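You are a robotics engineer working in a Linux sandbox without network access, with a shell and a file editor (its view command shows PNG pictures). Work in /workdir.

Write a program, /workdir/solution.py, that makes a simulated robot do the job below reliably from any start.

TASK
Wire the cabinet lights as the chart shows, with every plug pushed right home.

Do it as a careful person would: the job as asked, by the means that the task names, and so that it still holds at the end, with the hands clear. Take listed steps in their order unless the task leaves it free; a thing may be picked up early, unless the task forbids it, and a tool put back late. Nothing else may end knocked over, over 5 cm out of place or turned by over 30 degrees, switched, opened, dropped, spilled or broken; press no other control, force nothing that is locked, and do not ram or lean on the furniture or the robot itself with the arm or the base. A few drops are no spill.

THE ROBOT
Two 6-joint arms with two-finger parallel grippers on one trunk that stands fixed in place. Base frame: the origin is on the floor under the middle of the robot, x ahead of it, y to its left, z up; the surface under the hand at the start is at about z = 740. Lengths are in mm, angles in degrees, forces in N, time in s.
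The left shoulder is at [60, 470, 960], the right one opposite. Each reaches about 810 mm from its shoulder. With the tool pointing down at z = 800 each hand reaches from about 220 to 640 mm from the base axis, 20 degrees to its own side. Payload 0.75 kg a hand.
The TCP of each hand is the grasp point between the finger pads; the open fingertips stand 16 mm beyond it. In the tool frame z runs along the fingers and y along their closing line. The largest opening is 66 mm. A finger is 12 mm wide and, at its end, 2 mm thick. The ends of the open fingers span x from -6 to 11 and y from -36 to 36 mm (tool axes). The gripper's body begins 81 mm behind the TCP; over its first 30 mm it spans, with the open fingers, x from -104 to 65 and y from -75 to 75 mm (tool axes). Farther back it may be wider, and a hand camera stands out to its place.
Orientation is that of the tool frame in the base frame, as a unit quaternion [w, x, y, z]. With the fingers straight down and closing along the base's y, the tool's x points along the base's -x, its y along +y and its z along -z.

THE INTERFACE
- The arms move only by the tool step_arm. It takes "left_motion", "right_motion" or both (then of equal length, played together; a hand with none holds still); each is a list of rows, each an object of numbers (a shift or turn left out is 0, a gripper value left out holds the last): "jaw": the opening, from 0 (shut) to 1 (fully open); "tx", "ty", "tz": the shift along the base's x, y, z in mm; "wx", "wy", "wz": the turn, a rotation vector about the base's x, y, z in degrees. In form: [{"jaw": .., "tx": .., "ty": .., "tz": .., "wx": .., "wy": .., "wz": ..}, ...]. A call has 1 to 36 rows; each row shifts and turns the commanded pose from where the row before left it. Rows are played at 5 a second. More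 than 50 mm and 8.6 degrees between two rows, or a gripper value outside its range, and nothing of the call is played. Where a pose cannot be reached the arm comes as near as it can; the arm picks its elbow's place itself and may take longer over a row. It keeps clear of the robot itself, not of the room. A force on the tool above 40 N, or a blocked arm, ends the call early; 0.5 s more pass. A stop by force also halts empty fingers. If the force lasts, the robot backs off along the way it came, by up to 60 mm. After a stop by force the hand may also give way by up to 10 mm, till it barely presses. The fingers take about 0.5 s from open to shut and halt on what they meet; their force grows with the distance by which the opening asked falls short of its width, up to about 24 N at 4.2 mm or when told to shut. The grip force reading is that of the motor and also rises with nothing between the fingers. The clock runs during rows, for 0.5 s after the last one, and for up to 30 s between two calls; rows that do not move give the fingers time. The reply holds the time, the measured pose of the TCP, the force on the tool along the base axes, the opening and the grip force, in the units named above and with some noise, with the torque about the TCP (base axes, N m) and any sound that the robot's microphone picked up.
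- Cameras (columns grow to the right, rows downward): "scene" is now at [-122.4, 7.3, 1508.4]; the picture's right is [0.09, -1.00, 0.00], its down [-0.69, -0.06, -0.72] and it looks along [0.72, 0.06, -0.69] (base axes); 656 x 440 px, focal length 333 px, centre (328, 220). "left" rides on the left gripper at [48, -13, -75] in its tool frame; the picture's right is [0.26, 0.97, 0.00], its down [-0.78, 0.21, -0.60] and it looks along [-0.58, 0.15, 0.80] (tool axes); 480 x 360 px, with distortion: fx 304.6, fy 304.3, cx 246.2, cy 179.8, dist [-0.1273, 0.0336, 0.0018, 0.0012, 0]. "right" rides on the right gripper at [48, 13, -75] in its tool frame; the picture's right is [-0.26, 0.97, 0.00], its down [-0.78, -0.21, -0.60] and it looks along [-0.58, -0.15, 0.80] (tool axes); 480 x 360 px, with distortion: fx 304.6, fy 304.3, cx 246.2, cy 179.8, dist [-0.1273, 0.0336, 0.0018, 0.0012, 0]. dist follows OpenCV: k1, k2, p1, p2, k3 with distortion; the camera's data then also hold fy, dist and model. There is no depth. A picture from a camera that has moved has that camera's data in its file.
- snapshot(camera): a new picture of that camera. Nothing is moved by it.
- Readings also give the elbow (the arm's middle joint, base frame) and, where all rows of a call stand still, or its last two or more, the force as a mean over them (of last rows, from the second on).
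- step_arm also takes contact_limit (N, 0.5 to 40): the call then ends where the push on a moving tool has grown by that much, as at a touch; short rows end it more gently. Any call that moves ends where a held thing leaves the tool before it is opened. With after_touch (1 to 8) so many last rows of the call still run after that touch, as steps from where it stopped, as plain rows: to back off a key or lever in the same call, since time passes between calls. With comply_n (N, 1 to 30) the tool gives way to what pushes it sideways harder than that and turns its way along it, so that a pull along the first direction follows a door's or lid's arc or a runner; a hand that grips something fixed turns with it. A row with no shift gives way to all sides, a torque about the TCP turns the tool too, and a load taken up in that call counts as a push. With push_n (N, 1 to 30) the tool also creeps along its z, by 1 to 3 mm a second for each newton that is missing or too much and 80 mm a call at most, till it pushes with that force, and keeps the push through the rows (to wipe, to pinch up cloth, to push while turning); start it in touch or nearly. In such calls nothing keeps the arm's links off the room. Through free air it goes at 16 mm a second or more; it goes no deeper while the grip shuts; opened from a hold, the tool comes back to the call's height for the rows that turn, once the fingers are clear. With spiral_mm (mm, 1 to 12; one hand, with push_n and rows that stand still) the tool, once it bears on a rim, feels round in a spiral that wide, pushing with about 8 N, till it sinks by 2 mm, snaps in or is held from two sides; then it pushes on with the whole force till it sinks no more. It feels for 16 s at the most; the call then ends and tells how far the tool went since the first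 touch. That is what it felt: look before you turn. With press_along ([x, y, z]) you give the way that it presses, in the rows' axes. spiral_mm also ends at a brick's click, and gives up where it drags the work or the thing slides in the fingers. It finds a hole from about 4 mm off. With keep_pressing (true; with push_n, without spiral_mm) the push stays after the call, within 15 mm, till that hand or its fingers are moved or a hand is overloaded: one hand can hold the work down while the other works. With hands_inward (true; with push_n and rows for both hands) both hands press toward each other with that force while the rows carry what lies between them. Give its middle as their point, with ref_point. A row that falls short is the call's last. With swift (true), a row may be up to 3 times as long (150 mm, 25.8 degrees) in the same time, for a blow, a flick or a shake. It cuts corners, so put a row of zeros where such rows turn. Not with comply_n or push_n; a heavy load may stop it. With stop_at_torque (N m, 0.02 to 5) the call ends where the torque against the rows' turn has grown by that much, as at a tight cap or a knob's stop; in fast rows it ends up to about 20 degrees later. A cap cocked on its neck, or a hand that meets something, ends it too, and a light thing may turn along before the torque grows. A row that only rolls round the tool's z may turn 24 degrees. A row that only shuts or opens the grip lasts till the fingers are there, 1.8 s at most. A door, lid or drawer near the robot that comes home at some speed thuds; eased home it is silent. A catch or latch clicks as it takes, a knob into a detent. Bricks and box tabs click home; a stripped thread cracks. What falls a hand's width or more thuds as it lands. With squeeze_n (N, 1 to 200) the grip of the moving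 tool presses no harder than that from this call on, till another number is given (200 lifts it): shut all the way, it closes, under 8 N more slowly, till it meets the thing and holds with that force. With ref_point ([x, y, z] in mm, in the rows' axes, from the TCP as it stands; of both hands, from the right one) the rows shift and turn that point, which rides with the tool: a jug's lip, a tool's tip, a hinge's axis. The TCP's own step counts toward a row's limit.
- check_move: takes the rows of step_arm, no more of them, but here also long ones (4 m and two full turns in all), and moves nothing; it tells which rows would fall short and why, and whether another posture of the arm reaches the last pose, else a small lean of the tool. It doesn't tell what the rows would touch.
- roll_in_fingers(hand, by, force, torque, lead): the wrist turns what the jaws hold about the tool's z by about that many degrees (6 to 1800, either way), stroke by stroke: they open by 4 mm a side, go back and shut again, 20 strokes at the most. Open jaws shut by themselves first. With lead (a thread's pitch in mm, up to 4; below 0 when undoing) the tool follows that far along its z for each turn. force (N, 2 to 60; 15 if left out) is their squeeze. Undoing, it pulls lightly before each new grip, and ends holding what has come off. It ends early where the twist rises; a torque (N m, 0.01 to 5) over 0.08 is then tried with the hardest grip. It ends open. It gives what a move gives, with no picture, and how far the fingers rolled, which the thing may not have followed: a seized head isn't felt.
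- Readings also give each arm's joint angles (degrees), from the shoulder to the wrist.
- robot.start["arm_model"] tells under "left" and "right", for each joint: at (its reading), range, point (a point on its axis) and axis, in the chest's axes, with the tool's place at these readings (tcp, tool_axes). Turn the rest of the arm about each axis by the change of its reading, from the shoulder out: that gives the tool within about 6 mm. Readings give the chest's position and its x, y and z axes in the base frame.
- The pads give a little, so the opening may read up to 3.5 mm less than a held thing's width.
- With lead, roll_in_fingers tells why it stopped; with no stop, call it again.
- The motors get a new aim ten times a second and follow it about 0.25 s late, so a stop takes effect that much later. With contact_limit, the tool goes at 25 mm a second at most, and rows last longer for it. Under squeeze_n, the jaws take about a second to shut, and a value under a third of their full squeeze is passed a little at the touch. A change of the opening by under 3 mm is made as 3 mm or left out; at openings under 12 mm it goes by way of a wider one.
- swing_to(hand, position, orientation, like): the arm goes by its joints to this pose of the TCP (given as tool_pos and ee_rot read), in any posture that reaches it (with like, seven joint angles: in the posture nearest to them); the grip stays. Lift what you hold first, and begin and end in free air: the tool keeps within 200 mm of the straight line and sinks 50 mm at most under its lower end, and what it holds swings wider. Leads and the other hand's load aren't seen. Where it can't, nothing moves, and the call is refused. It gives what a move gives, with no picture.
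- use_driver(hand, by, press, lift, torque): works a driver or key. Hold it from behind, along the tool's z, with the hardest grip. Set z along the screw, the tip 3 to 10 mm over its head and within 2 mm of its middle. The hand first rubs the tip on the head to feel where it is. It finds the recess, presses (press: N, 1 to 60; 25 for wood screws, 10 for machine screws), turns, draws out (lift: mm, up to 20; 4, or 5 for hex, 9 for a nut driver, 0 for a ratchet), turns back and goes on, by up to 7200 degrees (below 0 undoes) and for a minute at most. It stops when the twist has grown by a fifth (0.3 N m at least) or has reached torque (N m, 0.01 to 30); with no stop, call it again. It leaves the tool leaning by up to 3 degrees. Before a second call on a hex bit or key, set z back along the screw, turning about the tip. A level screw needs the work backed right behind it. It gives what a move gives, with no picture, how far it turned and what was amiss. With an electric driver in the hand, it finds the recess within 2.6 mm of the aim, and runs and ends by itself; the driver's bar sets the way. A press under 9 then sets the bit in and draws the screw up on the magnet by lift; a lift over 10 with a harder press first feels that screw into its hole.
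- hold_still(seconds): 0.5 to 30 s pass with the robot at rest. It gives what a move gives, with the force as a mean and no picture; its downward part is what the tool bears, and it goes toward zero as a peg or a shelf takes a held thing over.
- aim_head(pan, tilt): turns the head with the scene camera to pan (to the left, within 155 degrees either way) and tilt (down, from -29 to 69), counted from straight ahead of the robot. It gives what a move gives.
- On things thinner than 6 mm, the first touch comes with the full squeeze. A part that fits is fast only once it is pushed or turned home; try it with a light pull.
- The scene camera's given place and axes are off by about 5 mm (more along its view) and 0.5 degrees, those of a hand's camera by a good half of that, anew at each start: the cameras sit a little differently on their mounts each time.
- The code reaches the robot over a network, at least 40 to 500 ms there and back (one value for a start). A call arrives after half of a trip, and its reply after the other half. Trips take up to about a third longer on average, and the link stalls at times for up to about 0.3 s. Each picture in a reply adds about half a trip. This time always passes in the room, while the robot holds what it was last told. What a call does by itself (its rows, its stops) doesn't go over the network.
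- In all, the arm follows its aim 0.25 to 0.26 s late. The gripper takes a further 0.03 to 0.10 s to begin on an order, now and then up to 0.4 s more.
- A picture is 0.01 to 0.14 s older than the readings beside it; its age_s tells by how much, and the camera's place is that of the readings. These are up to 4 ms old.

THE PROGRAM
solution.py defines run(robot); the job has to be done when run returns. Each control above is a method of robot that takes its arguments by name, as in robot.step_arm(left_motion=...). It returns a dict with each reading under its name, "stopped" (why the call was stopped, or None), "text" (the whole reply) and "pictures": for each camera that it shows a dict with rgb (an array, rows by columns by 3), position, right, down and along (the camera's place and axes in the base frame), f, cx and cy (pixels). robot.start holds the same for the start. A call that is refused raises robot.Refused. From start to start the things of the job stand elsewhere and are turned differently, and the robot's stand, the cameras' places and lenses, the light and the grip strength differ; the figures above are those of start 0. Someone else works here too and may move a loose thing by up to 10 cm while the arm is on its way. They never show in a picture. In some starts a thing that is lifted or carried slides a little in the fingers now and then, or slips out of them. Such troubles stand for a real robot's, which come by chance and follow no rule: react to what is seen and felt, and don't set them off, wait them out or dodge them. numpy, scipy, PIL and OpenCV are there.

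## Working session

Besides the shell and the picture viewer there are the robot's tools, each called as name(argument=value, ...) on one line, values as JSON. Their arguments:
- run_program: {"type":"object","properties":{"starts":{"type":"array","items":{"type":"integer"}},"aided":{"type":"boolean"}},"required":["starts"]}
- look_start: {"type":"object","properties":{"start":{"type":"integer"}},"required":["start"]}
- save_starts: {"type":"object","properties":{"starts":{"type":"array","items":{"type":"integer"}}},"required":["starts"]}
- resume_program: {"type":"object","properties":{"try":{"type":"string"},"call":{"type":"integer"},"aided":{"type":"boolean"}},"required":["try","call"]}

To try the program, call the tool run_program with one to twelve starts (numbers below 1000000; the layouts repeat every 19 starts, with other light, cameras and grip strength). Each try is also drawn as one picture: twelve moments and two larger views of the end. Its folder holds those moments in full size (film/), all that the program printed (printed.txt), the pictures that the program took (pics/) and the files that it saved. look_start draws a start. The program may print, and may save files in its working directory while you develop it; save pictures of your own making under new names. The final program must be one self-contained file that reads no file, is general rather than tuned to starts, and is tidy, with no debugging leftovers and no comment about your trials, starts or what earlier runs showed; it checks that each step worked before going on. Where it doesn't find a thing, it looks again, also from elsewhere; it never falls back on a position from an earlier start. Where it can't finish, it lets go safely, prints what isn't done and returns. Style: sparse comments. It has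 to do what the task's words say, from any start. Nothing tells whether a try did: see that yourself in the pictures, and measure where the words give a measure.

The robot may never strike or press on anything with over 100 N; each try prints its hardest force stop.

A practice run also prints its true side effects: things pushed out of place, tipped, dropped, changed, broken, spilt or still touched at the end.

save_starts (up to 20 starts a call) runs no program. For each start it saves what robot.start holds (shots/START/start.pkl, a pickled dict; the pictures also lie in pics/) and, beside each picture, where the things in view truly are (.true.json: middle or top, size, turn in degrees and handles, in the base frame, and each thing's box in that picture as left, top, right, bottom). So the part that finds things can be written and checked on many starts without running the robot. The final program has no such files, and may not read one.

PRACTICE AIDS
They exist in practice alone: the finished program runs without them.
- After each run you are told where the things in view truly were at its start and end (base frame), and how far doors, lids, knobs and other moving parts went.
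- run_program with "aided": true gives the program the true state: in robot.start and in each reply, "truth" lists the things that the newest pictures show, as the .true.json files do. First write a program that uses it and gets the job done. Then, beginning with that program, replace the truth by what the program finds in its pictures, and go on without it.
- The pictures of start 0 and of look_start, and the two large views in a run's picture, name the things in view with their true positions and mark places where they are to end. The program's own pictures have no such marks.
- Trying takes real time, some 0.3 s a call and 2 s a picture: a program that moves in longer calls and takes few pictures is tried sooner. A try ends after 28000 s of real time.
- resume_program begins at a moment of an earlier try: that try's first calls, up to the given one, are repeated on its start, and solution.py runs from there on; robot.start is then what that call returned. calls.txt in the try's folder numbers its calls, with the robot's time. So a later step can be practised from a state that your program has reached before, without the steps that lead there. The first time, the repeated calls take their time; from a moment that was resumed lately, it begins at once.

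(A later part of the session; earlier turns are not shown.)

```bash
cd /workdir && ls && wc -l src/*.py && cat build.sh && cat src/a_geometry.py src/c_arm.py
```

```text
an1.py
build.sh
core.py
dev.py
devhook.py
draw.py
ed.py
ev.py
exp1.py
exp2.py
exp3.py
exp4.py
exp5.py
exp6.py
finger.pkl
fit2.py
fitfinger.py
fitmodel.py
fr.py
ins.py
k1.py
k2.py
k3.py
k4.py
k5.py
k6.py
logwrap.py
mkexp.py
mont.py
odd.py
pics
plot.py
probe1.py
pv.py
replay.py
runs
set7.pkl
shots
smoke.py
solution.py
src
src_v1
src_v2
src_v3
src_v4
start0
startviews.pkl
t1.py
t2.py
tr.sh
v
views4.pkl
vw.py
y1.py
y10.py
y11.py
y12.py
y13.py
y14.py
y15.py
y16.py
y17.py
y18.py
y19.py
y2.py
y3.py
y4.py
y5.py
y6.py
y7.py
y8.py
y9.py
z1.py
z2.py
z3.py
z4.py
z5.py
z6.py
z7.py
   85 src/a_geometry.py
  331 src/b_vision.py
  257 src/c_arm.py
  208 src/d_find.py
  685 src/e_task.py
 1566 total
#!/bin/bash
cd /workdir; cat src/[a-e]_*.py > core.py; cat core.py "$@" > solution.py
"""Wire the cabinet lights: carry each plug over the boxes and push it home in its socket.

All planning is done in the panel frame: x points into the sockets from the boxes' front faces,
y runs along the row of boxes to the left, z is up from the panel. Lengths in mm, angles in degrees.
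"""
from collections import namedtuple

import cv2
import numpy as np
from scipy.spatial.transform import Rotation

# name: middle, width, colour
BOXES = {
    "driver": (280, 130, (135, 150, 170)),
    "switch": (155, 70, (30, 80, 190)),
    "lamp A": (60, 70, (170, 175, 185)),
    "splitter": (-75, 140, (215, 120, 45)),
    "lamp B": (-210, 70, (170, 175, 185)),
    "lamp C": (-310, 70, (170, 175, 185)),
}
SOCKETS = {
    "driver OUT": 250, "switch IN": 172, "switch OUT": 138, "splitter IN": -24,
    "lamp A": 60, "splitter A": -58, "splitter B": -92, "lamp B": -210, "splitter C": -126, "lamp C": -310,
}
CHART = [
    ("black", "driver OUT", "switch IN"),
    ("black", "switch OUT", "splitter IN"),
    ("white", "lamp A", "splitter A"),
    ("white", "splitter B", "lamp B"),
    ("white", "splitter C", "lamp C"),
]
SOCKET_KIND = {name: kind for kind, *names in CHART for name in names}
PARTNER = {name: other for _, *names in CHART for name, other in (names, names[::-1])}
BOX_DEPTH, BOX_HEIGHT, SOCKET_Z = 71.7, 24.6, 12.0
PANEL_X, PANEL_Y, PANEL_Z, TABLE_Z = (-135, 260), (-372, 352), 758.0, -18.0
PINS = {"black": (3.175, 30.0), "white": (1.75, 14.0)}
BODY_LENGTH, BODY_WIDTH, BOOT_LENGTH, CABLE_LENGTH = 26.0, 13.0, 10.0, 300.0
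X, Y, Z = np.eye(3)


class Trouble(Exception):
    """A step that could not be done."""


def unit(v):
    return v / np.maximum(np.linalg.norm(v, axis=-1, keepdims=True), 1e-9)


def turn(vector):
    return Rotation.from_rotvec(vector, degrees=True).as_matrix()


def pose(position=(0, 0, 0), rotation=np.eye(3)):
    matrix = np.eye(4)
    matrix[:3, :3], matrix[:3, 3] = rotation, position
    return matrix


def inverse(matrix):
    return pose(-matrix[:3, :3].T @ matrix[:3, 3], matrix[:3, :3].T)


def carry(matrix, points):
    return np.asarray(points, float) @ matrix[:3, :3].T + matrix[:3, 3]


def nudged(matrix, step):
    """The pose shifted by step[:3] and turned about its own origin by step[3:], both in the outer axes."""
    return pose(matrix[:3, 3] + step[:3], turn(step[3:]) @ matrix[:3, :3])


def offset(start, end):
    twist = Rotation.from_matrix(end[:3, :3] @ start[:3, :3].T).as_rotvec(degrees=True)
    return np.r_[end[:3, 3] - start[:3, 3], twist]


def hand_pose(position, pitch=0.0, yaw=0.0):
    """Fingers down, then leaning forward by pitch, then turned by yaw."""
    return pose(position, turn(yaw * Z) @ turn(-pitch * Y) @ np.diag([-1.0, 1.0, -1.0]))


def heading(matrix):
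    return np.degrees(np.arctan2(matrix[1, 0], matrix[0, 0]))


ROW_KEYS = ("tx", "ty", "tz", "wx", "wy", "wz")
JOINTS = [0, 1, 3, 4, 5, 6]
FULL_OPENING = 66.0
JOINT_STIFFNESS = np.array([170, 900, 800, 75, 160, 40])  # N m per radian
GRIPPER_CORNERS = np.array([(x, y, -81) for x in (-104, 65) for y in (-75, 75)])
# The wrist's distance from the shoulder: what is planned with, and what is never passed.
REACH, FULL_REACH = 588.0, 600.0
# The robot's own trunk in the base frame, with a margin.
TRUNK_FRONT, TRUNK_TOP = 190.0, 845.0


def read_pose(reply, side):
    w, x, y, z = reply[side + "_ee_rot"]
    return pose(reply[side + "_tool_pos"], Rotation.from_quat([x, y, z, w]).as_matrix())


class Arm:
    """One arm with its camera. It learns from the pictures where the hand truly is, and moves it against friction."""

    def __init__(self, robot, side, base):
        self.robot, self.side, self.base = robot, side, base
        self.sign = 1 if side == "left" else -1
        self.model = robot.start["arm_model"][side]
        self.reply = robot.start
        self.mount = None
        # Errors of the readings: six joint offsets, then a pose error that wanders as the arm moves.
        self.errors = np.zeros(12)
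        self.doubt = np.diag(np.repeat([0.7, 3.0, 0.0, 0.0], 3) ** 2)
        self.last_fix = None
        # Each joint stays put until its aim is a band away; slack is where the aim stands within that band.
        self.band = np.array([0.2, 0.75, 0.27, 0.12, 0.14, 0.12])
        self.slack = np.zeros(6)
        # The force that friction alone reads as while the hand goes forward.
        self.drag = np.zeros(3)
        self.snapped = False
        self.refresh()

    def refresh(self):
        chest = self.base @ pose(self.robot.start["chest position"], np.array(self.robot.start["chest axes"]).T)
        self.shoulder = carry(chest, self.model["point"][1])
        self.jacobian = self.tool_motions(chest)
        self.error_map = np.c_[self.jacobian, np.eye(6)]
        self.reading = self.base @ read_pose(self.reply, self.side)
        self.pose = nudged(self.reading, self.error_map @ self.errors)

    @property
    def angles(self):
        return np.array(self.reply[self.side + "_joint angles"])[JOINTS]

    @property
    def opening(self):
        return self.reply[self.side + "_opening"]

    @property
    def force(self):
        return self.base[:3, :3] @ self.reply.get(self.side + "_mean force", self.reply[self.side + "_ft_force"])

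    def tool_motions(self, frame):
        """The tool's motion for one degree of each joint, with the chest at this frame."""
        axes, points = [], []
        for joint, angle in zip(JOINTS, self.angles):
            axis, point = unit(np.array(self.model["axis"][joint])), np.array(self.model["point"][joint])
            axes.append(frame[:3, :3] @ axis)
            points.append(carry(frame, point))
            rotation = turn(axis * (angle - self.model["at"][joint]))
            frame = frame @ pose(point - rotation @ point, rotation)
        return np.c_[np.radians(np.cross(axes, carry(frame, self.model["tcp"]) - np.array(points))), axes].T

    def as_read(self, hand):
        return nudged(hand, -self.error_map @ self.errors)

    def stretch(self, hand):
        """How far the wrist would be from the shoulder with the hand at this pose; below the shoulder counts extra."""
        way = carry(self.as_read(hand), -200 * Z) - self.shoulder
        return np.linalg.norm(way) + 0.2 * max(10 - way[2], 0)

    def within_reach(self, hand, reach=REACH - 8):
        inward = unit(self.shoulder - carry(self.as_read(hand), -200 * Z))
        return nudged(hand, np.r_[max(self.stretch(hand) - reach, 0) * inward, 0, 0, 0])

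    def clears_trunk(self, hand):
        x, _, z = carry(inverse(self.base) @ self.as_read(hand), GRIPPER_CORNERS).T
        return ((x > TRUNK_FRONT) | (z > TRUNK_TOP)).all()

    def twist(self, hand):
        """How far the wrist is rolled from its middle with the hand at this pose."""
        x, y, _ = hand[:3, 3] - self.shoulder
        return (heading(hand) - np.degrees(np.arctan2(y, x))) % 360 - 180

    def play(self, steps, opening=None, rest=2, **options):
        """Play rows of pose steps, given in the panel's axes."""
        before, jacobian = self.angles, self.jacobian
        to_base = self.base[:3, :3].T
        rows = [dict(zip(ROW_KEYS, map(float, np.r_[to_base @ step[:3], to_base @ step[3:]]))) for step in steps]
        rows += [{"tx": 0.0} for _ in range(rest)]
        if opening is not None:
            rows[0]["jaw"] = float(opening / FULL_OPENING)
        self.reply = self.robot.step_arm(**{self.side + "_motion": rows}, **options)
        self.refresh()
        self.snapped = self.snapped or "snap" in self.reply["text"]
        moved = self.angles - before
        asked = np.linalg.lstsq((jacobian + self.jacobian) / 2, sum(steps, np.zeros(6)), rcond=1e-3)[0]
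        slack = np.where(abs(moved) > 0.25, self.band * np.sign(moved), self.slack + asked - moved)
        self.slack = np.clip(slack, -self.band, self.band)
        return self.reply

    def steps_for(self, change, pace, swing=6.0):
        count = int(max(1, np.ceil(np.linalg.norm(change[:3]) / pace), np.ceil(np.linalg.norm(change[3:]) / swing)))
        return [change / count] * count

    def take_up(self, change):
        """The extra step that brings each joint's aim to the edge of its band, ready for this motion."""
        jacobian = self.jacobian
        wanted = np.linalg.lstsq(jacobian, change, rcond=1e-3)[0]
        edge = np.where(abs(wanted) > 0.02, self.band * np.sign(wanted), self.slack)
        return jacobian @ (edge - self.slack)

    def move(self, *goals, opening=None, pace=30.0, **options):
        """Move through these poses, never rolling the wrist by way of its stop."""
        path = [self.pose]
        for goal in goals:
            if abs(self.twist(goal) - self.twist(path[-1])) > 150:
                middle = (path[-1][:3, 3] + goal[:3, 3]) / 2
                roll = (self.twist(goal) + self.twist(path[-1])) / 2 - self.twist(hand_pose(middle))
                path.append(hand_pose(middle, 0, roll))
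            path.append(goal)
        places = [self.pose] + [self.within_reach(nudged(start, change), FULL_REACH) for start, end in zip(path, path[1:])
                                for change in np.cumsum(self.steps_for(offset(start, end), pace), axis=0)]
        steps = [step for start, end in zip(places, places[1:]) for step in self.steps_for(offset(start, end), 36, 7)]
        steps[0] = steps[0] + self.take_up(steps[0])
        for first in range(0, len(steps), 32):
            self.play(steps[first:first + 32], opening, 1, **options)
            if self.reply["stopped"] or "out of reach" in self.reply["text"]:
                raise Trouble(f"the {self.side} hand was stopped on its way")

    def travel(self, goal, height, **options):
        """Rise to the height, cross over and sink to the goal."""
        start = self.pose
        over = [self.within_reach(pose((*place[:2, 3], max(place[2, 3], height)), place[:3, :3]), REACH + 4)
                for place in (start, goal)]
        self.move(*over[int(start[2, 3] > height - 5):], *[goal] * int(goal[2, 3] < height), **options)

    def settle(self, goal, within, opening=None):
        """Move until the hand is at the goal."""
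        for _ in range(4):
            self.move(goal, opening=opening)
            miss = offset(self.pose, goal)
            if np.linalg.norm(miss[:3]) < within and np.linalg.norm(miss[3:]) < within:
                break

    def press(self, direction, force, rows, steps=(), **options):
        direction = self.base[:3, :3].T @ unit(direction)
        return self.play(steps, None, rows, push_n=force, press_along=direction.tolist(), **options)

    def glide(self, way):
        """Go forward through free air, and note the friction."""
        self.play([np.r_[way * X, 0, 0, 0] + self.take_up(np.r_[way * X, 0, 0, 0])])
        self.drag = self.force

    def add_force(self, force):
        """Lead the aim of the soft joints so that the hand puts out this much more force."""
        torques = np.degrees(self.jacobian[:3].T @ force) / 1000
        self.play(self.steps_for(self.jacobian @ np.degrees(torques / JOINT_STIFFNESS), 15))

    def shove(self, sign, limit, done):
        """Push (sign 1) or pull (-1) along x, ever harder and with no sideways force, until done; then ease off."""
        strained = 0
        for _ in range(40):
            if done() or strained > 5:
                break
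            load = sign * self.drag - self.force
            goal = min(max(sign * load[0], 0) + 3.5, limit)
            strained += goal == limit
            sway = 3 * (goal == limit) * np.array([0, np.cos(2 * strained), np.sin(2 * strained)])
            self.add_force(sign * goal * X + sway - load)
        for _ in range(4):
            if np.linalg.norm(self.force) > 3:
                self.add_force(self.force)
        self.slack = np.zeros(6)

    def rebase(self, base):
        """Take the panel's new place, to be confirmed by the next fix."""
        self.base = base
        self.doubt[6:, 6:] += np.diag(np.repeat([5.0, 0.7], 3) ** 2)
        self.refresh()

    def jaws(self, opening, rest=5, **options):
        return self.play([], opening, rest, **options)

    def look(self):
        view = View(self.robot.snapshot(camera=self.side)["pictures"][self.side])
        return self.register(view)

    def register(self, view):
        if self.mount is None:
            self.mount = self.find_mount(view)
        hide_fingers(view, self.mount, self.opening)
        view.camera = self.pose @ self.mount
        return view

    def find_mount(self, view):
        """The camera's true place on the gripper, from where the open fingers show in its picture."""
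        given = inverse(read_pose(self.reply, self.side)) @ view.camera
        outline = finger_outline(self.opening)
        fit = fit_outline(view, lambda _: outline, lambda shift: inverse(pose(shift) @ given),
                          np.eye(3) * 16.0, reach=24, spans=(10, 7, 5, 3, 2, 2))
        if fit.share < 0.5:
            raise Trouble(f"the {self.side} camera does not show its fingers")
        return pose(fit.values) @ given

    def fix(self, view, wide=False):
        """Correct the hand's pose by the boxes in the view; tells whether they were recognised."""
        doubt = self.doubt.copy()
        if wide:
            doubt[6:, 6:] += np.diag(np.repeat([12.0, 1.5], 3) ** 2)
        elif self.last_fix is None:
            return False
        else:
            travel = offset(self.last_fix, self.reading)
            way = np.linalg.norm(travel[:3]) / 100 + np.linalg.norm(travel[3:]) / 12
            doubt[6:, 6:] += np.diag(np.repeat([0.7 + 1.2 * way, 0.15 + 0.4 * way], 3) ** 2)
        mapping, guess = self.error_map, self.pose
        prior = mapping @ doubt @ mapping.T

        def place(error):
            return inverse(nudged(guess, error) @ self.mount)

        if wide:
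            start = offset(guess, match_row(view, 50, np.arange(-9, 9.1, 1.5))[0] @ inverse(self.mount))
            fit = fit_outline(view, panel_outline, place, prior, 4, start, spans=(8, 6, 5, 4, 3, 3, 2, 2))
        else:
            fit = fit_outline(view, panel_outline, place, prior, reach=12)
        if fit.support < (80 if wide else 15) or fit.share < 0.55:
            return False
        gain = doubt @ mapping.T @ np.linalg.inv(prior)
        self.errors = self.errors + gain @ fit.values
        self.errors[6:] += offset(nudged(self.reading, mapping @ self.errors), nudged(guess, fit.values))
        self.refresh()
        self.doubt = doubt - gain @ (prior - fit.covariance) @ gain.T
        self.last_fix = self.reading
        view.camera = self.pose @ self.mount
        return True


def find_panel(picture):
    """The robot's base in the panel frame, from a picture of the scene camera, or None."""
    view = View(picture)
    given = view.camera
    view.camera = pose((-380, 0, -PANEL_Z)) @ given
    camera, likeness = match_row(view, 300, np.arange(-24, 25, 2.0))
    if likeness < 0.35:
        return None
    view.camera = camera
    view.camera, _ = match_row(view, 20, np.arange(-1.5, 1.6, 0.25))
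    return view.camera @ inverse(given)
```

```bash
cd /workdir && cat src/e_task.py
```

```text
HEEL, TOE = np.array([7.9, 0, 16.2]), np.array([-1.8, 0, 16.2])
FINGER_BACK = np.array([(x, 2 + 0.44 * up, 16.2 - up) for up in (0, 8, 16, 24) for x in (7.9 + 0.2 * up, -1.8 - 0.35 * up)])
CLEAR_Z, CARRY_Z, HOIST_Z = 110.0, 75.0, 190.0
# The lean of the fingers against a plug: the best one, and the greatest that still shows its pin and socket.
BEST_PITCH, WORK_PITCH = 4, 20
# The hand that holds the panel keeps this far from the other one, and this near to the panel's middle.
HOLD_GAP, HOLD_RANGE = 200, 330
# The hardest push in N, with the panel held and without.
FIRM_PUSH, LIGHT_PUSH = 27, 13


def pin_tip(kind):
    return (BODY_LENGTH / 2 + PINS[kind][1]) * X


def boot_end(plug):
    return carry(plug, -(BODY_LENGTH / 2 + BOOT_LENGTH) * X)


def plug_at(socket, depth=None, rise=0.0):
    """The pose of a plug whose pin is this deep in the socket, or right home."""
    kind = SOCKET_KIND[socket]
    depth = PINS[kind][1] if depth is None else depth
    return pose(np.array([depth, SOCKETS[socket], SOCKET_Z + rise]) - pin_tip(kind))


def fingertip_height(hand):
    return carry(hand, [HEEL, TOE])[:, 2].min()


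def grasp_pose(plug, pitch, lift=0.0):
    """The hand astride the plug's body with its fingertips at the underside, then drawn back by lift."""
    hand = hand_pose((0, 0, 0), pitch - dip(plug), heading(plug))
    underside = plug[:3, 3] + turn(heading(plug) * Z) @ turn(dip(plug) * Y) @ (-8, 0, -BODY_WIDTH / 2)
    hand[:3, 3] = underside - hand[:3, :3] @ (HEEL + lift * Z)
    return hand


def fouling(hand, opening):
    """How deep the fingers would be in a box."""
    points = np.concatenate([(FINGER_BACK + opening / 2 * Y) * [1, side, 1] for side in (1, -1)])
    x, y, z = carry(hand, points).T
    return np.max((ground(x, y) == BOX_HEIGHT) * np.maximum(BOX_HEIGHT - z, 0))


def clears_room(hand):
    """Whether the gripper's body is clear of the boxes, the panel and the chart behind it."""
    x, _, z = carry(hand, GRIPPER_CORNERS).T
    return ((z > 8 + BOX_HEIGHT * (x < BOX_DEPTH + 10)) & (x < PANEL_X[1] + 5 + 0.5 * (z - TABLE_Z))).all()


def facing(arm, plug):
    """The plug, turned a little if the wrist could not roll far enough to line up with it."""
    twist = arm.twist(grasp_pose(plug, 0))
    return nudged(plug, np.r_[0, 0, 0, 0, 0, np.clip(twist, -163, 163) - twist])


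def serves(arm, socket, held, reach):
    """Whether the arm can push a plug into the socket, given the plug's pose in the hand."""
    first, last = (plug_at(socket, depth) @ inverse(held) for depth in (-12, None))
    return arm.clears_trunk(first) and arm.stretch(last) < reach


def leaves_room(arm, socket):
    """Whether the other hand has room to hold the panel while this one works at the socket."""
    return abs(SOCKETS[socket] - arm.sign * HOLD_GAP) <= HOLD_RANGE


def socket_pitch(arm, socket):
    """The cost and the lean of the fingers with which this arm best works at the socket."""
    options = [(np.inf, BEST_PITCH)]
    for pitch in range(-6, WORK_PITCH - 3, 2):
        if all(serves(arm, socket, inverse(grasp_pose(pose(), pitch + slip)), REACH - 8) for slip in (-3, 4)):
            stretch = arm.stretch(grasp_pose(plug_at(socket), pitch))
            options.append((abs(pitch - BEST_PITCH) + 0.15 * max(stretch - 520, 0) + 60 * (not leaves_room(arm, socket)), pitch))
    return min(options)


def best_grasp(arm, plug, wanted, reach=REACH):
    """The cost and the pose of this arm's best grasp on the plug, leaning as nearly by the wanted pitch as may be."""
    plug = facing(arm, plug)
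    options = [(np.inf, grasp_pose(plug, dip(plug) + 20))]
    # Leaning sideways toward the shoulder adds to the reach; the plug then rolls into line with the pads.
    side = -np.sign(carry(inverse(plug), arm.shoulder)[1])
    for roll in (0, 10, 18):
        rolled = plug @ pose(rotation=turn(side * roll * X)) @ inverse(plug)
        for pitch in range(-12, 76, 2):
            hand = rolled @ grasp_pose(plug, pitch)
            if -30 < pitch - dip(plug) < 43 and arm.stretch(hand) < reach and clears_room(hand) and arm.clears_trunk(hand):
                options.append((0.5 * abs(pitch - wanted) + 1.2 * roll + 2 * fouling(hand, 22), hand))
    return min(options, key=lambda option: option[0])


def clearance(kind, plug):
    """How far the plug's lowest point is above what it lies on."""
    return carry(plug, np.concatenate(PLUG_PARTS[kind]))[:, 2].min() - ground(*plug[:2, 3])


def measure(view, kind, guess, doubt):
    """Where a loose plug lies, seen from close by: flat, unless a tilt fits much better."""
    level = pose(guess[:3, 3], turn(heading(guess) * Z))
    plug, share = fit_plug(view, kind, level, (doubt, doubt, 0.5 * doubt, 0, 0, doubt), 2 * doubt, hops=1)
    if share < 0.85:
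        tilted, tilted_share = fit_plug(view, kind, guess, (doubt, doubt, 0.7 * doubt, 14, 14, doubt), 2 * doubt, hops=3)
        if tilted_share > share + 0.1 and not sunk(tilted) and not -18 < clearance(kind, tilted) < -6:
            plug, share = tilted, tilted_share
    if share < (0.33 if plug_coloured(view, kind, plug) else 0.5):
        raise Trouble("the plug is not where it was")
    gap = clearance(kind, plug)
    if -18 < gap < (4.5 if abs(dip(plug)) < 1 else 0):
        plug = along_ray(view, plug, ray_scale(view, plug, plug[2, 3] - gap))
    return plug


def mate_side(plug, plugs):
    """Whether the other end of the plug's lead lies to its left (1) or right (-1); 0 if that is not seen."""
    ends = [other.pose[1, 3] for other in plugs if linked(plug, other)]
    if len(plug.cable) > 34 and not crosses_row(plug):
        ends.append(plug.cable[-1, 1])
    return np.sign(ends[0] - plug.pose[1, 3]) if ends else 0


def crosses_row(plug):
    return plug.cable[:, 0].min() < BOX_DEPTH - 20


def linked(plug, other):
    """Whether one cable is seen to join the two plugs behind the boxes."""
    return other is not plug and any(joins(a, b) and not crosses_row(a) for a, b in ((plug, other), (other, plug)))


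def same_place(plug, other):
    return distance(plug, other) < 12 and plug[:3, 0] @ other[:3, 0] > 0.94


def unlikeliness(plug):
    level = ground(*plug.pose[:2, 3])
    return 500 * max(0.8 - plug.share, 0) + 3 * max(12 - len(plug.cable), 0) + 100 * (level > 0) + 200 * (level < 0)


class Grip:
    """A plug between an arm's fingers."""

    def __init__(self, arm, kind, lying):
        self.arm, self.kind, self.lying = arm, kind, lying
        self.scale, self.share = 1.0, 0.0
        guess = inverse(arm.pose) @ lying
        lean = np.degrees(np.arctan2(guess[2, 0], -guess[0, 0]))
        self.held = pose(guess[:3, 3] * [1, 0, 1], hand_pose((0, 0, 0), -lean)[:3, :3])

    @property
    def pose(self):
        return self.arm.pose @ self.held

    @property
    def holds(self):
        return 9 < self.arm.opening < 18

    @property
    def is_deep(self):
        """Whether the fingertips are near the plug's underside: past its middle, yet clear of the panel at a socket."""
        return -SOCKET_Z + 0.5 < carry(inverse(self.held), HEEL)[2] < -1

    @property
    def pitch(self):
        return np.degrees(np.arcsin(self.held[2, 0]))

    def hand_for(self, plug):
        return plug @ inverse(self.held)

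    def tip(self, socket):
        return carry(self.pose, pin_tip(self.kind)) - [0, SOCKETS[socket], SOCKET_Z]

    def is_in(self, socket):
        tip = self.tip(socket)
        return tip[0] > 3.5 and np.linalg.norm(tip[1:]) < 5

    def fit(self, view, doubt, reach, hops):
        # A wide opening means that the square body is held by two opposite edges.
        roll = 45.0 if self.arm.opening > 14 else 0.0
        return fit_plug(view, self.kind, along_ray(view, self.pose, 1 / self.scale), doubt, reach, hops, roll)

    def view(self):
        if not self.holds:
            raise Trouble("the fingers do not hold the plug")
        return self.arm.look()

    def first_look(self, flat):
        seen, self.share = self.fit(self.view(), (4, 0.6, 3, 0, 0.5 if flat else 6, 0.4), 14, 0 if flat else 2)
        if self.share > 0.3:
            self.held = inverse(self.arm.pose) @ seen

    def look(self, wide=False):
        """Measure the plug in the fingers and the hand over the boxes; tells whether the boxes were recognised."""
        view = self.view()
        seen, self.share = self.fit(view, (0.5, 0.3, 0.5, 0, 0.3, 0.2), 0, 0)
        if self.share < 0.85:
            slid, share = self.fit(view, (5, 0.4, 4, 0, 8, 0.4), 20, 2)
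            if share > max(self.share + 0.17, 0.4):
                seen, self.share = slid, share
        if self.share > 0.3:
            self.held = inverse(self.arm.pose) @ along_ray(view, seen, self.scale)
        hide_plug(view, self.kind, inverse(view.camera) @ seen)
        return self.arm.fix(view) or wide and self.arm.fix(view, wide=True)

    def touches_face(self):
        """The tip bears on the box, which tells its true distance from the camera."""
        eye, tip = (self.arm.pose @ self.arm.mount)[:3, 3], carry(self.pose, pin_tip(self.kind))
        factor = np.clip(self.scale * (0.4 - eye[0]) / (tip[0] - eye[0]), 0.95, 1.06) / self.scale
        self.scale *= factor
        self.held = inverse(self.arm.pose) @ pose(eye + factor * (self.pose[:3, 3] - eye), self.pose[:3, :3])


class Job:
    def __init__(self, robot):
        self.robot, self.grip, self.socket = robot, None, None
        self.filled, self.home = set(), set()
        # Where the lead in hand was last known to be, and where its plug has been set down.
        self.lead_seen, self.laid = None, []
        # Where the other leads' plugs lie, and finds that proved false.
        self.strangers, self.duds = [], []
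        base = find_panel(robot.start["pictures"]["scene"])
        base = self.search_panel() if base is None else base
        self.arms = [Arm(robot, side, base) for side in ("left", "right")]
        for arm in self.arms:
            arm.register(View(robot.start["pictures"][arm.side]))

    def search_panel(self):
        for aim in (None, (0, 48), (20, 45), (-20, 45), (0, 60)):
            if aim:
                self.robot.aim_head(pan=aim[0], tilt=aim[1])
            base = find_panel(self.robot.snapshot(camera="scene")["pictures"]["scene"])
            if base is not None:
                return base
        raise Trouble("the light panel is not to be seen")

    def follow_panel(self):
        base = self.search_panel()
        for arm in self.arms:
            arm.rebase(base)

    def other(self, arm):
        return self.arms[arm.side == "left"]

    def nearer_arm(self, y):
        return min(self.arms, key=lambda arm: abs(arm.shoulder[1] - y))

    def park(self, arm):
        goal = arm.base @ hand_pose((330, 430 * arm.sign, PANEL_Z + 240))
        if distance(goal, arm.pose) > 40:
            arm.travel(goal, goal[2, 3] - 60)

    def overlook(self, arm, x, y, pitch=0):
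        self.park(self.other(arm))
        for moved in (False, True):
            if moved:
                self.park(arm)
                self.follow_panel()
            arm.travel(arm.within_reach(hand_pose((x, y, 180), pitch)), CLEAR_Z, opening=FULL_OPENING)
            view = arm.look()
            if arm.fix(view) or arm.fix(view, wide=True):
                return view
        raise Trouble("the boxes are not to be seen")

    def views_around(self, x, y):
        """Views from ever farther to the sides: behind the boxes and before them, beginning where x is."""
        for aside in (0, 110, -110, 220, -220):
            across = np.clip(y + aside, PANEL_Y[0] + 50, PANEL_Y[1] - 50)
            arm = self.nearer_arm(across)
            for behind in (x > BOX_DEPTH, x <= BOX_DEPTH):
                if behind:
                    yield self.overlook(arm, 50, across)
                    arm.move(arm.within_reach(hand_pose((60, across, 180), 20)))
                    yield arm.look()
                else:
                    yield self.overlook(arm, -20, across, -22)
                    yield self.overlook(arm, -75, across, -22)

    def plan(self, plug, socket):
        """The cost of getting the plug to the socket, and the arm that takes it, be it only to bring it nearer."""
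        options = []
        for arm in self.arms:
            cost, pitch = socket_pitch(arm, socket)
            options.append((min(cost, 100) + min(best_grasp(arm, plug, pitch)[0], 200), arm))
        return min(options, key=lambda option: option[0] + 0.01 * option[1].stretch(grasp_pose(plug, 0)))

    def first_end(self, plug, plugs, sockets):
        """The cost of beginning a lead with this plug, and its socket."""
        (x, y, _), seen = plug.pose[:3, 3], mate_side(plug, plugs)
        side = seen or np.copysign(1, self.lead_seen[1] - y)
        # The loop lies flat if the two ends do not cross, and the first one is best led away from the other.
        socket = min(sockets, key=lambda name: side * SOCKETS[name])
        cost = np.clip(side * (SOCKETS[socket] - y) + 20, 0, 60) + 40 * (not seen)
        cost += 1.5 * max(abs(y + 40 * side - self.lead_seen[1]) - 20, 0) + np.clip(x - 180, -60, 0)
        return cost + 0.7 * self.plan(plug.pose, socket)[0], socket

    def is_stranger(self, plug):
        return any(same_place(plug.pose, place) for place in self.strangers)

    def second_end(self, plug, plugs, wired):
        """How unlikely it is that this plug's cable leads to the socket `wired`."""
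        boot = boot_end(plug.pose)
        span = np.linalg.norm(boot - boot_end(plug_at(wired)))
        if span > CABLE_LENGTH or self.is_stranger(plug):
            return np.inf
        # Behind the boxes, part of the cable is used up by its turn at the socket.
        excess = max(span - CABLE_LENGTH + 65, 0) * (boot[0] > BOX_DEPTH)
        ties = [30 if self.is_stranger(other) else 300 for other in plugs if linked(plug, other)]
        return 0.1 * span + 3 * excess + 120 * (not crosses_row(plug)) + max(ties, default=0)

    def is_loose(self, plug):
        taken = [plug_at(socket, depth) for socket in self.filled for depth in (None, 5)]
        return all(distance(plug.pose, place) > 13 for place in taken + self.duds)

    def neighbours(self, kind):
        """The plugs of this colour to the right of the next lead, which are not to be mistaken for its ends."""
        y = self.lead_seen[1] - 110
        if sum(SOCKET_KIND[name] == kind for name in SOCKETS.keys() - self.filled) <= 2 or y < PANEL_Y[0]:
            return []
        return [plug for plug in find_plugs(self.overlook(self.nearer_arm(y), 50, y), kind, 0.0) if self.is_loose(plug)]

    def find(self, kind, sockets, wired):
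        """The plug to take next and its socket. The more doubtful the best find, the longer it looks on."""
        plugs = [] if wired else self.neighbours(kind)
        for count, view in enumerate(self.views_around(*self.lead_seen)):
            for level in (0.0, BOX_HEIGHT, TABLE_Z):
                plugs = distinct(plugs + [plug for plug in find_plugs(view, kind, level) if self.is_loose(plug)])
< truncated lines 328-382 >
...             + 6 * max(self.plan(place, socket)[0], 10) + 20 * max(arm.stretch(hand_over(place)) - REACH, 0))

        lie = turn(np.clip(heading(grip.lying), -25, 25) * Z)
        place = min((pose((along, across, BODY_WIDTH / 2), lie) for along in np.arange(max(x, 130), 124, -20)
                     for across in np.clip(y + np.arange(-120, 121, 30), PANEL_Y[0] + 40, PANEL_Y[1] - 40)), key=cost)
        self.lead_seen = place[:2, 3]
        self.laid.append(place)
        goal = hand_over(place)
        arm.travel(goal, goal[2, 3] + 15 if grip.pose[0, 3] > BOX_DEPTH + 40 else CARRY_Z, pace=15)
        arm.press(-Z, 3, 6)
        self.release(arm)

    def route(self, socket, partner):
        """Places for the held plug on its way over the boxes, such that its cable comes to lie flat before them."""
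        (x, y, _), goal, other = self.grip.pose[:3, 3], SOCKETS[socket], SOCKETS[partner]
        if partner in self.filled:
            # Hoisting draws the cable out from between the boxes; coming in low from behind rolls the loop out ahead.
            return [(30, 0.6 * other + 0.4 * goal, HOIST_Z), (135 - 0.5 * abs(goal - other), goal, 55), (20, goal, 46)]
        # Passing on the outside of its own cable leaves that hooked toward the other socket, without a twist.
        side = np.sign(goal - other)
        outside = side * max(side * y + 60, side * goal)
        return [(max(x - 40, BOX_DEPTH), outside, CARRY_Z), (10, outside, CARRY_Z)]

    def carry_over(self, socket):
        """Bring the held plug over the boxes to the front of its socket."""
        grip, arm = self.grip, self.grip.arm
        wanted = socket_pitch(arm, socket)[1]
        hover = grip.hand_for(plug_at(socket, -12, 34))
        if not self.grip_suits(socket):
            hover = grasp_pose(plug_at(socket, -16, 34), wanted)
        if grip.pose[0, 3] > -30:
            places = [grip.hand_for(pose(place)) for place in self.route(socket, PARTNER[socket])]
            lifted = nudged(arm.pose, np.r_[-10, 0, 45, 0, 0, 0])
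            arm.move(*[arm.within_reach(hand, REACH + 4) for hand in [lifted] + places], hover, pace=18)
        else:
            arm.travel(hover, CARRY_Z, pace=18)
        if not grip.look():
            self.regain_sight(socket)
            arm.travel(hover, CARRY_Z, pace=18)
        for _ in range(2):
            if not self.grip_suits(socket) and grip.pitch > wanted + 3:
                self.level_plug(socket, wanted)
        share = grip.share
        if not (grip.is_deep and serves(arm, socket, grip.held, FULL_REACH - 5)):
            raise Trouble("the plug is held at a bad angle")
        arm.settle(grip.hand_for(plug_at(socket, -12)), 2.5)
        grip.look()
        if max(share, grip.share) < 0.3:
            raise Trouble("the plug lies askew in the fingers")

    def grip_suits(self, socket):
        return self.grip.pitch < WORK_PITCH - 3 and serves(self.grip.arm, socket, self.grip.held, REACH)

    def level_plug(self, socket, pitch):
        """Press the plug onto the panel, so that it pivots between the fingers until they lean against it by pitch."""
        grip, arm = self.grip, self.grip.arm
        flat = plug_at(socket, -16, BODY_WIDTH / 2 - SOCKET_Z)
        pivot = pose(-8 * X)
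        drop = np.sin(np.radians(grip.pitch - pitch)) * (pin_tip(grip.kind)[0] + 8)
        arm.move(nudged(grasp_pose(flat, pitch), np.r_[0, 0, drop, 0, 0, 0]), pace=15)
        arm.press(-Z, 12, 10)
        arm.press(-Z, 1, 4)
        arm.move(nudged(arm.pose, np.r_[0, 0, 8, 0, 0, 0]))
        grip.held = grip.held @ pivot @ pose(rotation=turn((pitch - grip.pitch) * Y)) @ inverse(pivot)
        grip.first_look(False)
        grip.look()

    def regain_sight(self, socket):
        """Look at the boxes from higher up, where the shut fingers do not hide them."""
        grip, arm = self.grip, self.grip.arm
        for moved in (False, True):
            if moved:
                self.follow_panel()
            arm.move(arm.within_reach(hand_pose((35, SOCKETS[socket], 125))), pace=18)
            if grip.look(wide=True):
                return
        raise Trouble("the socket is not to be seen")

    def hold_panel(self, holder, beside):
        """Press the panel down and back with shut fingers, on a bare spot as near to the work as is safe."""
        lean = turn(-25 * holder.sign * X) @ hand_pose((0, 0, 0))[:3, :3]
        for xs in ((105, 130), (-60, -35))[::holder.sign]:
            spots = [pose((x, beside + holder.sign * aside, 26), lean) for aside in range(HOLD_GAP, 620, 30) for x in xs]
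            spots = [spot for spot in spots
                     if abs(spot[1, 3]) <= HOLD_RANGE and holder.clears_trunk(spot) and holder.stretch(spot) < REACH - 23][:10]
            if spots:
                break
        else:
            raise Trouble("the panel cannot be held")
        holder.travel(holder.within_reach(spots[0] @ pose(-100 * Z)), CLEAR_Z + 30, opening=0)
        view = holder.look()
        holder.fix(view)

        def clutter(spot):
            x, y, _ = carry(spot, 26 * Z)
            image, seen = view.flatten(x + np.arange(-14.0, 15), y + np.arange(-14.0, 15), 0.0)
            red = image[..., 0] / panel_colour(view)[0]
            return max(np.mean(seen & ((red < 0.52) | (red > 1.3))) + 0.1 * np.mean(~seen), 0.02)

        spot = min(spots, key=clutter)
        holder.move(spot @ pose(-50 * Z), spot)
        holder.press(np.array([-0.3, 0, -1]), 20, 12, comply_n=2, keep_pressing=True)

    def edge_forward(self, socket, rise):
        """Move the pin up to the hole in short steps along its axis, until it is in or bears on something."""
        grip, ahead = self.grip, 0.0
        for step in range(16):
            grip.look()
            tip = grip.tip(socket)
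            ahead = max(0.0, ahead + depth - tip[0]) if step else 0.0
            if tip[0] > 4 or ahead > 5 or np.linalg.norm(grip.arm.force) > 25:
                return
            lined_up = np.hypot(tip[1], tip[2] - rise) < 0.7 + 0.07 * step
            depth = max(tip[0] + 2.5, -5)
            if not lined_up and tip[0] < -0.5:
                depth = min(depth, -2.5)
            grip.arm.move(grip.hand_for(plug_at(socket, depth, rise)))

    def enter(self, socket):
        """Put the pin's tip into the hole. Its height is seen least well, so that is varied after a miss."""
        grip, arm = self.grip, self.grip.arm
        arm.glide(5)
        arm.snapped = False
        for attempt, rise in enumerate((0, 1, -1, 2, 0)):
            self.edge_forward(socket, rise)
            if not grip.is_in(socket):
                arm.press(X, 7, 6, comply_n=1)
                grip.look()
            if -7 < grip.tip(socket)[0] <= 3.5:
                grip.touches_face()
                if attempt % 2 or np.linalg.norm(grip.tip(socket)[1:]) < 1.5:
                    arm.press(X, 10, 10, spiral_mm=3)
                    grip.look()
            if grip.is_in(socket):
                return self.filled.add(socket)
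            self.back_out(socket)
            arm.settle(grip.hand_for(plug_at(socket, -7)), 2.5)
        raise Trouble("the pin does not find the hole")

    def back_out(self, socket):
        arm = self.grip.arm
        arm.settle(nudged(arm.pose, np.r_[-6 - max(self.grip.tip(socket)[0], 0), 0, 0, 0, 0, 0]), 2.5)

    def push_home(self, socket, limit):
        """Push until the plug snaps home; tells whether it is."""
        grip, arm, length = self.grip, self.grip.arm, PINS[self.grip.kind][1]
        arm.shove(1, limit, lambda: arm.snapped or grip.tip(socket)[0] > length + 9)
        grip.look()
        if grip.tip(socket)[0] > length - (4.0 if arm.snapped else 0.5):
            self.home.add(socket)
        return socket in self.home

    def start_over(self, socket):
        """Draw the plug out and swing it aside, which frees a cable caught under it, and put it in again."""
        grip, arm = self.grip, self.grip.arm
        arm.shove(-1, FIRM_PUSH, lambda: grip.tip(socket)[0] < -3)
        grip.look()
        if grip.tip(socket)[0] < 0:
            self.filled.remove(socket)
            aside = pose(np.copysign(35, SOCKETS[PARTNER[socket]] - SOCKETS[socket]) * Y)
            raised = plug_at(socket, -25, 17)
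            arm.move(*map(grip.hand_for, (plug_at(socket, -12), raised, aside @ raised, plug_at(socket, -12, 17))), pace=10)
            grip.look()
            arm.settle(grip.hand_for(plug_at(socket, -12)), 2.5)
            self.enter(socket)

    def connect(self, kind, sockets, wired):
        """Put a plug into one of these sockets; wired is the socket that holds the lead's other end, if any."""
        lying, self.socket = self.find(kind, sockets, wired)
        self.lead_seen, socket = lying[:2, 3], self.socket
        arm = self.plan(lying, socket)[1]
        if distance(arm.pose, lying) > distance(self.other(arm).pose, lying):
            self.overlook(arm, 20, lying[1, 3])
        cost, pitch = socket_pitch(arm, socket)
        self.grasp(arm, kind, lying, pitch)
        if cost == np.inf or not self.grip.is_deep or self.grip.pitch > 45:
            return self.set_down(socket)
        self.carry_over(socket)
        if leaves_room(arm, socket):
            self.hold_panel(self.other(arm), SOCKETS[socket])
        self.enter(socket)
        self.duds, self.laid = [], []
        self.lead_seen = np.array([2 * BOX_DEPTH, (SOCKETS[socket] + lying[1, 3]) / 2])
        self.push_home(socket, FIRM_PUSH if leaves_room(arm, socket) else LIGHT_PUSH)
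        self.release(arm)

    def depth_in(self, view, socket):
        """How deep the view shows a plug to be in this socket, or None if it shows none."""
        kind = SOCKET_KIND[socket]
        fits = [fit_plug(view, kind, plug_at(socket, PINS[kind][1] - short), (3, 0.7, 0.7, 0, 1, 1), 3)
                for short in range(0, int(PINS[kind][1]) - 3, 5)]
        plug, share = max(fits, key=lambda fit: fit[1])
        return carry(plug, pin_tip(kind))[0] if share > 0.45 else None

    def secure(self, socket):
        """Look at a plug from close by, and push it again unless it is home."""
        kind, arm = SOCKET_KIND[socket], min(self.arms, key=lambda arm: socket_pitch(arm, socket))
        length, pitch = PINS[kind][1], socket_pitch(arm, socket)[1]
        self.overlook(arm, -30, SOCKETS[socket])
        for lift in (50, 25):
            arm.settle(grasp_pose(plug_at(socket), pitch, lift), 3.0, 36)
            view = arm.look()
            depth = self.depth_in(view, socket) if arm.fix(view) else None
            if depth is not None:
                break
        # A cable across the plug can spoil its outline, but not its colour.
        if depth is None and body_coloured(view, kind, plug_at(socket, length - 2)):
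            depth = length if socket in self.home else length - 3
        allowed = 2.5 if socket in self.home else 1.2
        self.home.discard(socket)
        if depth is None:
            self.filled.remove(socket)
            self.lead_seen = plug_at(socket, -10)[:2, 3]
        elif depth > length - allowed:
            self.home.add(socket)
        else:
            for lift in (20, 0):
                arm.settle(grasp_pose(plug_at(socket, depth - 4), pitch, lift), 1.5, 24)
            arm.glide(4)
            self.socket, arm.snapped = socket, False
            self.close_on(arm, kind, plug_at(socket, depth))
            self.hold_panel(self.other(arm), SOCKETS[socket])
            if not self.push_home(socket, FIRM_PUSH):
                self.start_over(socket)
                self.push_home(socket, FIRM_PUSH)
            self.release(arm)

    def inspect(self):
        """Look along the row, and see to each plug that does not plainly show as right home."""
        pending = sorted(self.filled, key=SOCKETS.get)
        while pending:
            group = [socket for socket in pending if SOCKETS[socket] < SOCKETS[pending[0]] + 190]
            pending, y = pending[len(group):], (SOCKETS[group[0]] + SOCKETS[group[-1]]) / 2
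            view = self.overlook(self.nearer_arm(y), -45, y)
            for socket in group:
                if (self.depth_in(view, socket) or 0) > PINS[SOCKET_KIND[socket]][1] - 1.5:
                    self.home.add(socket)
                else:
                    self.attempt(self.secure, socket)

    def let_go(self):
        """Take the hands off the work; a plug that is not in a socket is laid down first."""
        grip = self.grip
        for arm in self.arms:
            if arm.pose[2, 3] < CLEAR_Z and not (grip and arm is grip.arm):
                self.release(arm) if arm.opening > 3 else self.park(arm)
        if grip:
            self.grip, self.lead_seen = grip, grip.pose[:2, 3]
            if grip.holds and self.socket not in self.filled:
                if -6 < grip.tip(self.socket)[0] < 20 and grip.pose[2, 3] < BOX_HEIGHT:
                    self.back_out(self.socket)
                self.set_down(self.socket)
            else:
                self.release(grip.arm)

    def attempt(self, step, *arguments):
        """Do a step; if it goes wrong, leave things so that it can be tried afresh."""
        try:
            step(*arguments)
        except (Trouble, self.robot.Refused) as trouble:
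            print(trouble)
            for _ in range(3):
                try:
                    return self.let_go()
                except (Trouble, self.robot.Refused):
                    self.grip = None

    def wire_lead(self, number):
        kind, *ends = CHART[number]
        self.lead_seen = np.array([PANEL_X[1], np.interp(number + 0.5, (0, len(CHART)), PANEL_Y[::-1])])
        secured = set()
        for _ in range(12):
            sockets = [name for name in ends if name not in self.filled]
            unsure = [name for name in ends if name in self.filled - self.home - secured]
            if unsure:
                secured.add(unsure[0])
                self.attempt(self.secure, unsure[0])
            elif sockets:
                self.attempt(self.connect, kind, sockets, next((name for name in ends if name in self.filled), None))
        return self.filled >= set(ends)

    def wire(self):
        for arm in self.arms:
            self.attempt(self.park, arm)
        for arm in self.arms[::-1]:
            self.attempt(self.overlook, arm, 0, 170 * arm.sign)
        for _ in range(3):
            wired = all(self.wire_lead(number) for number in range(len(CHART)))
            self.attempt(self.inspect)
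            if not wired or len(self.home) == len(SOCKETS):
                break
        for arm in self.arms:
            self.attempt(self.park, arm)


def run(robot):
    try:
        job = Job(robot)
    except Trouble as trouble:
        print("Nothing is wired:", trouble)
        return
    job.wire()
    missing = [socket for socket in SOCKETS if socket not in job.home]
    print("Not plugged home: " + ", ".join(missing) if missing else "All plugs are home.")
```

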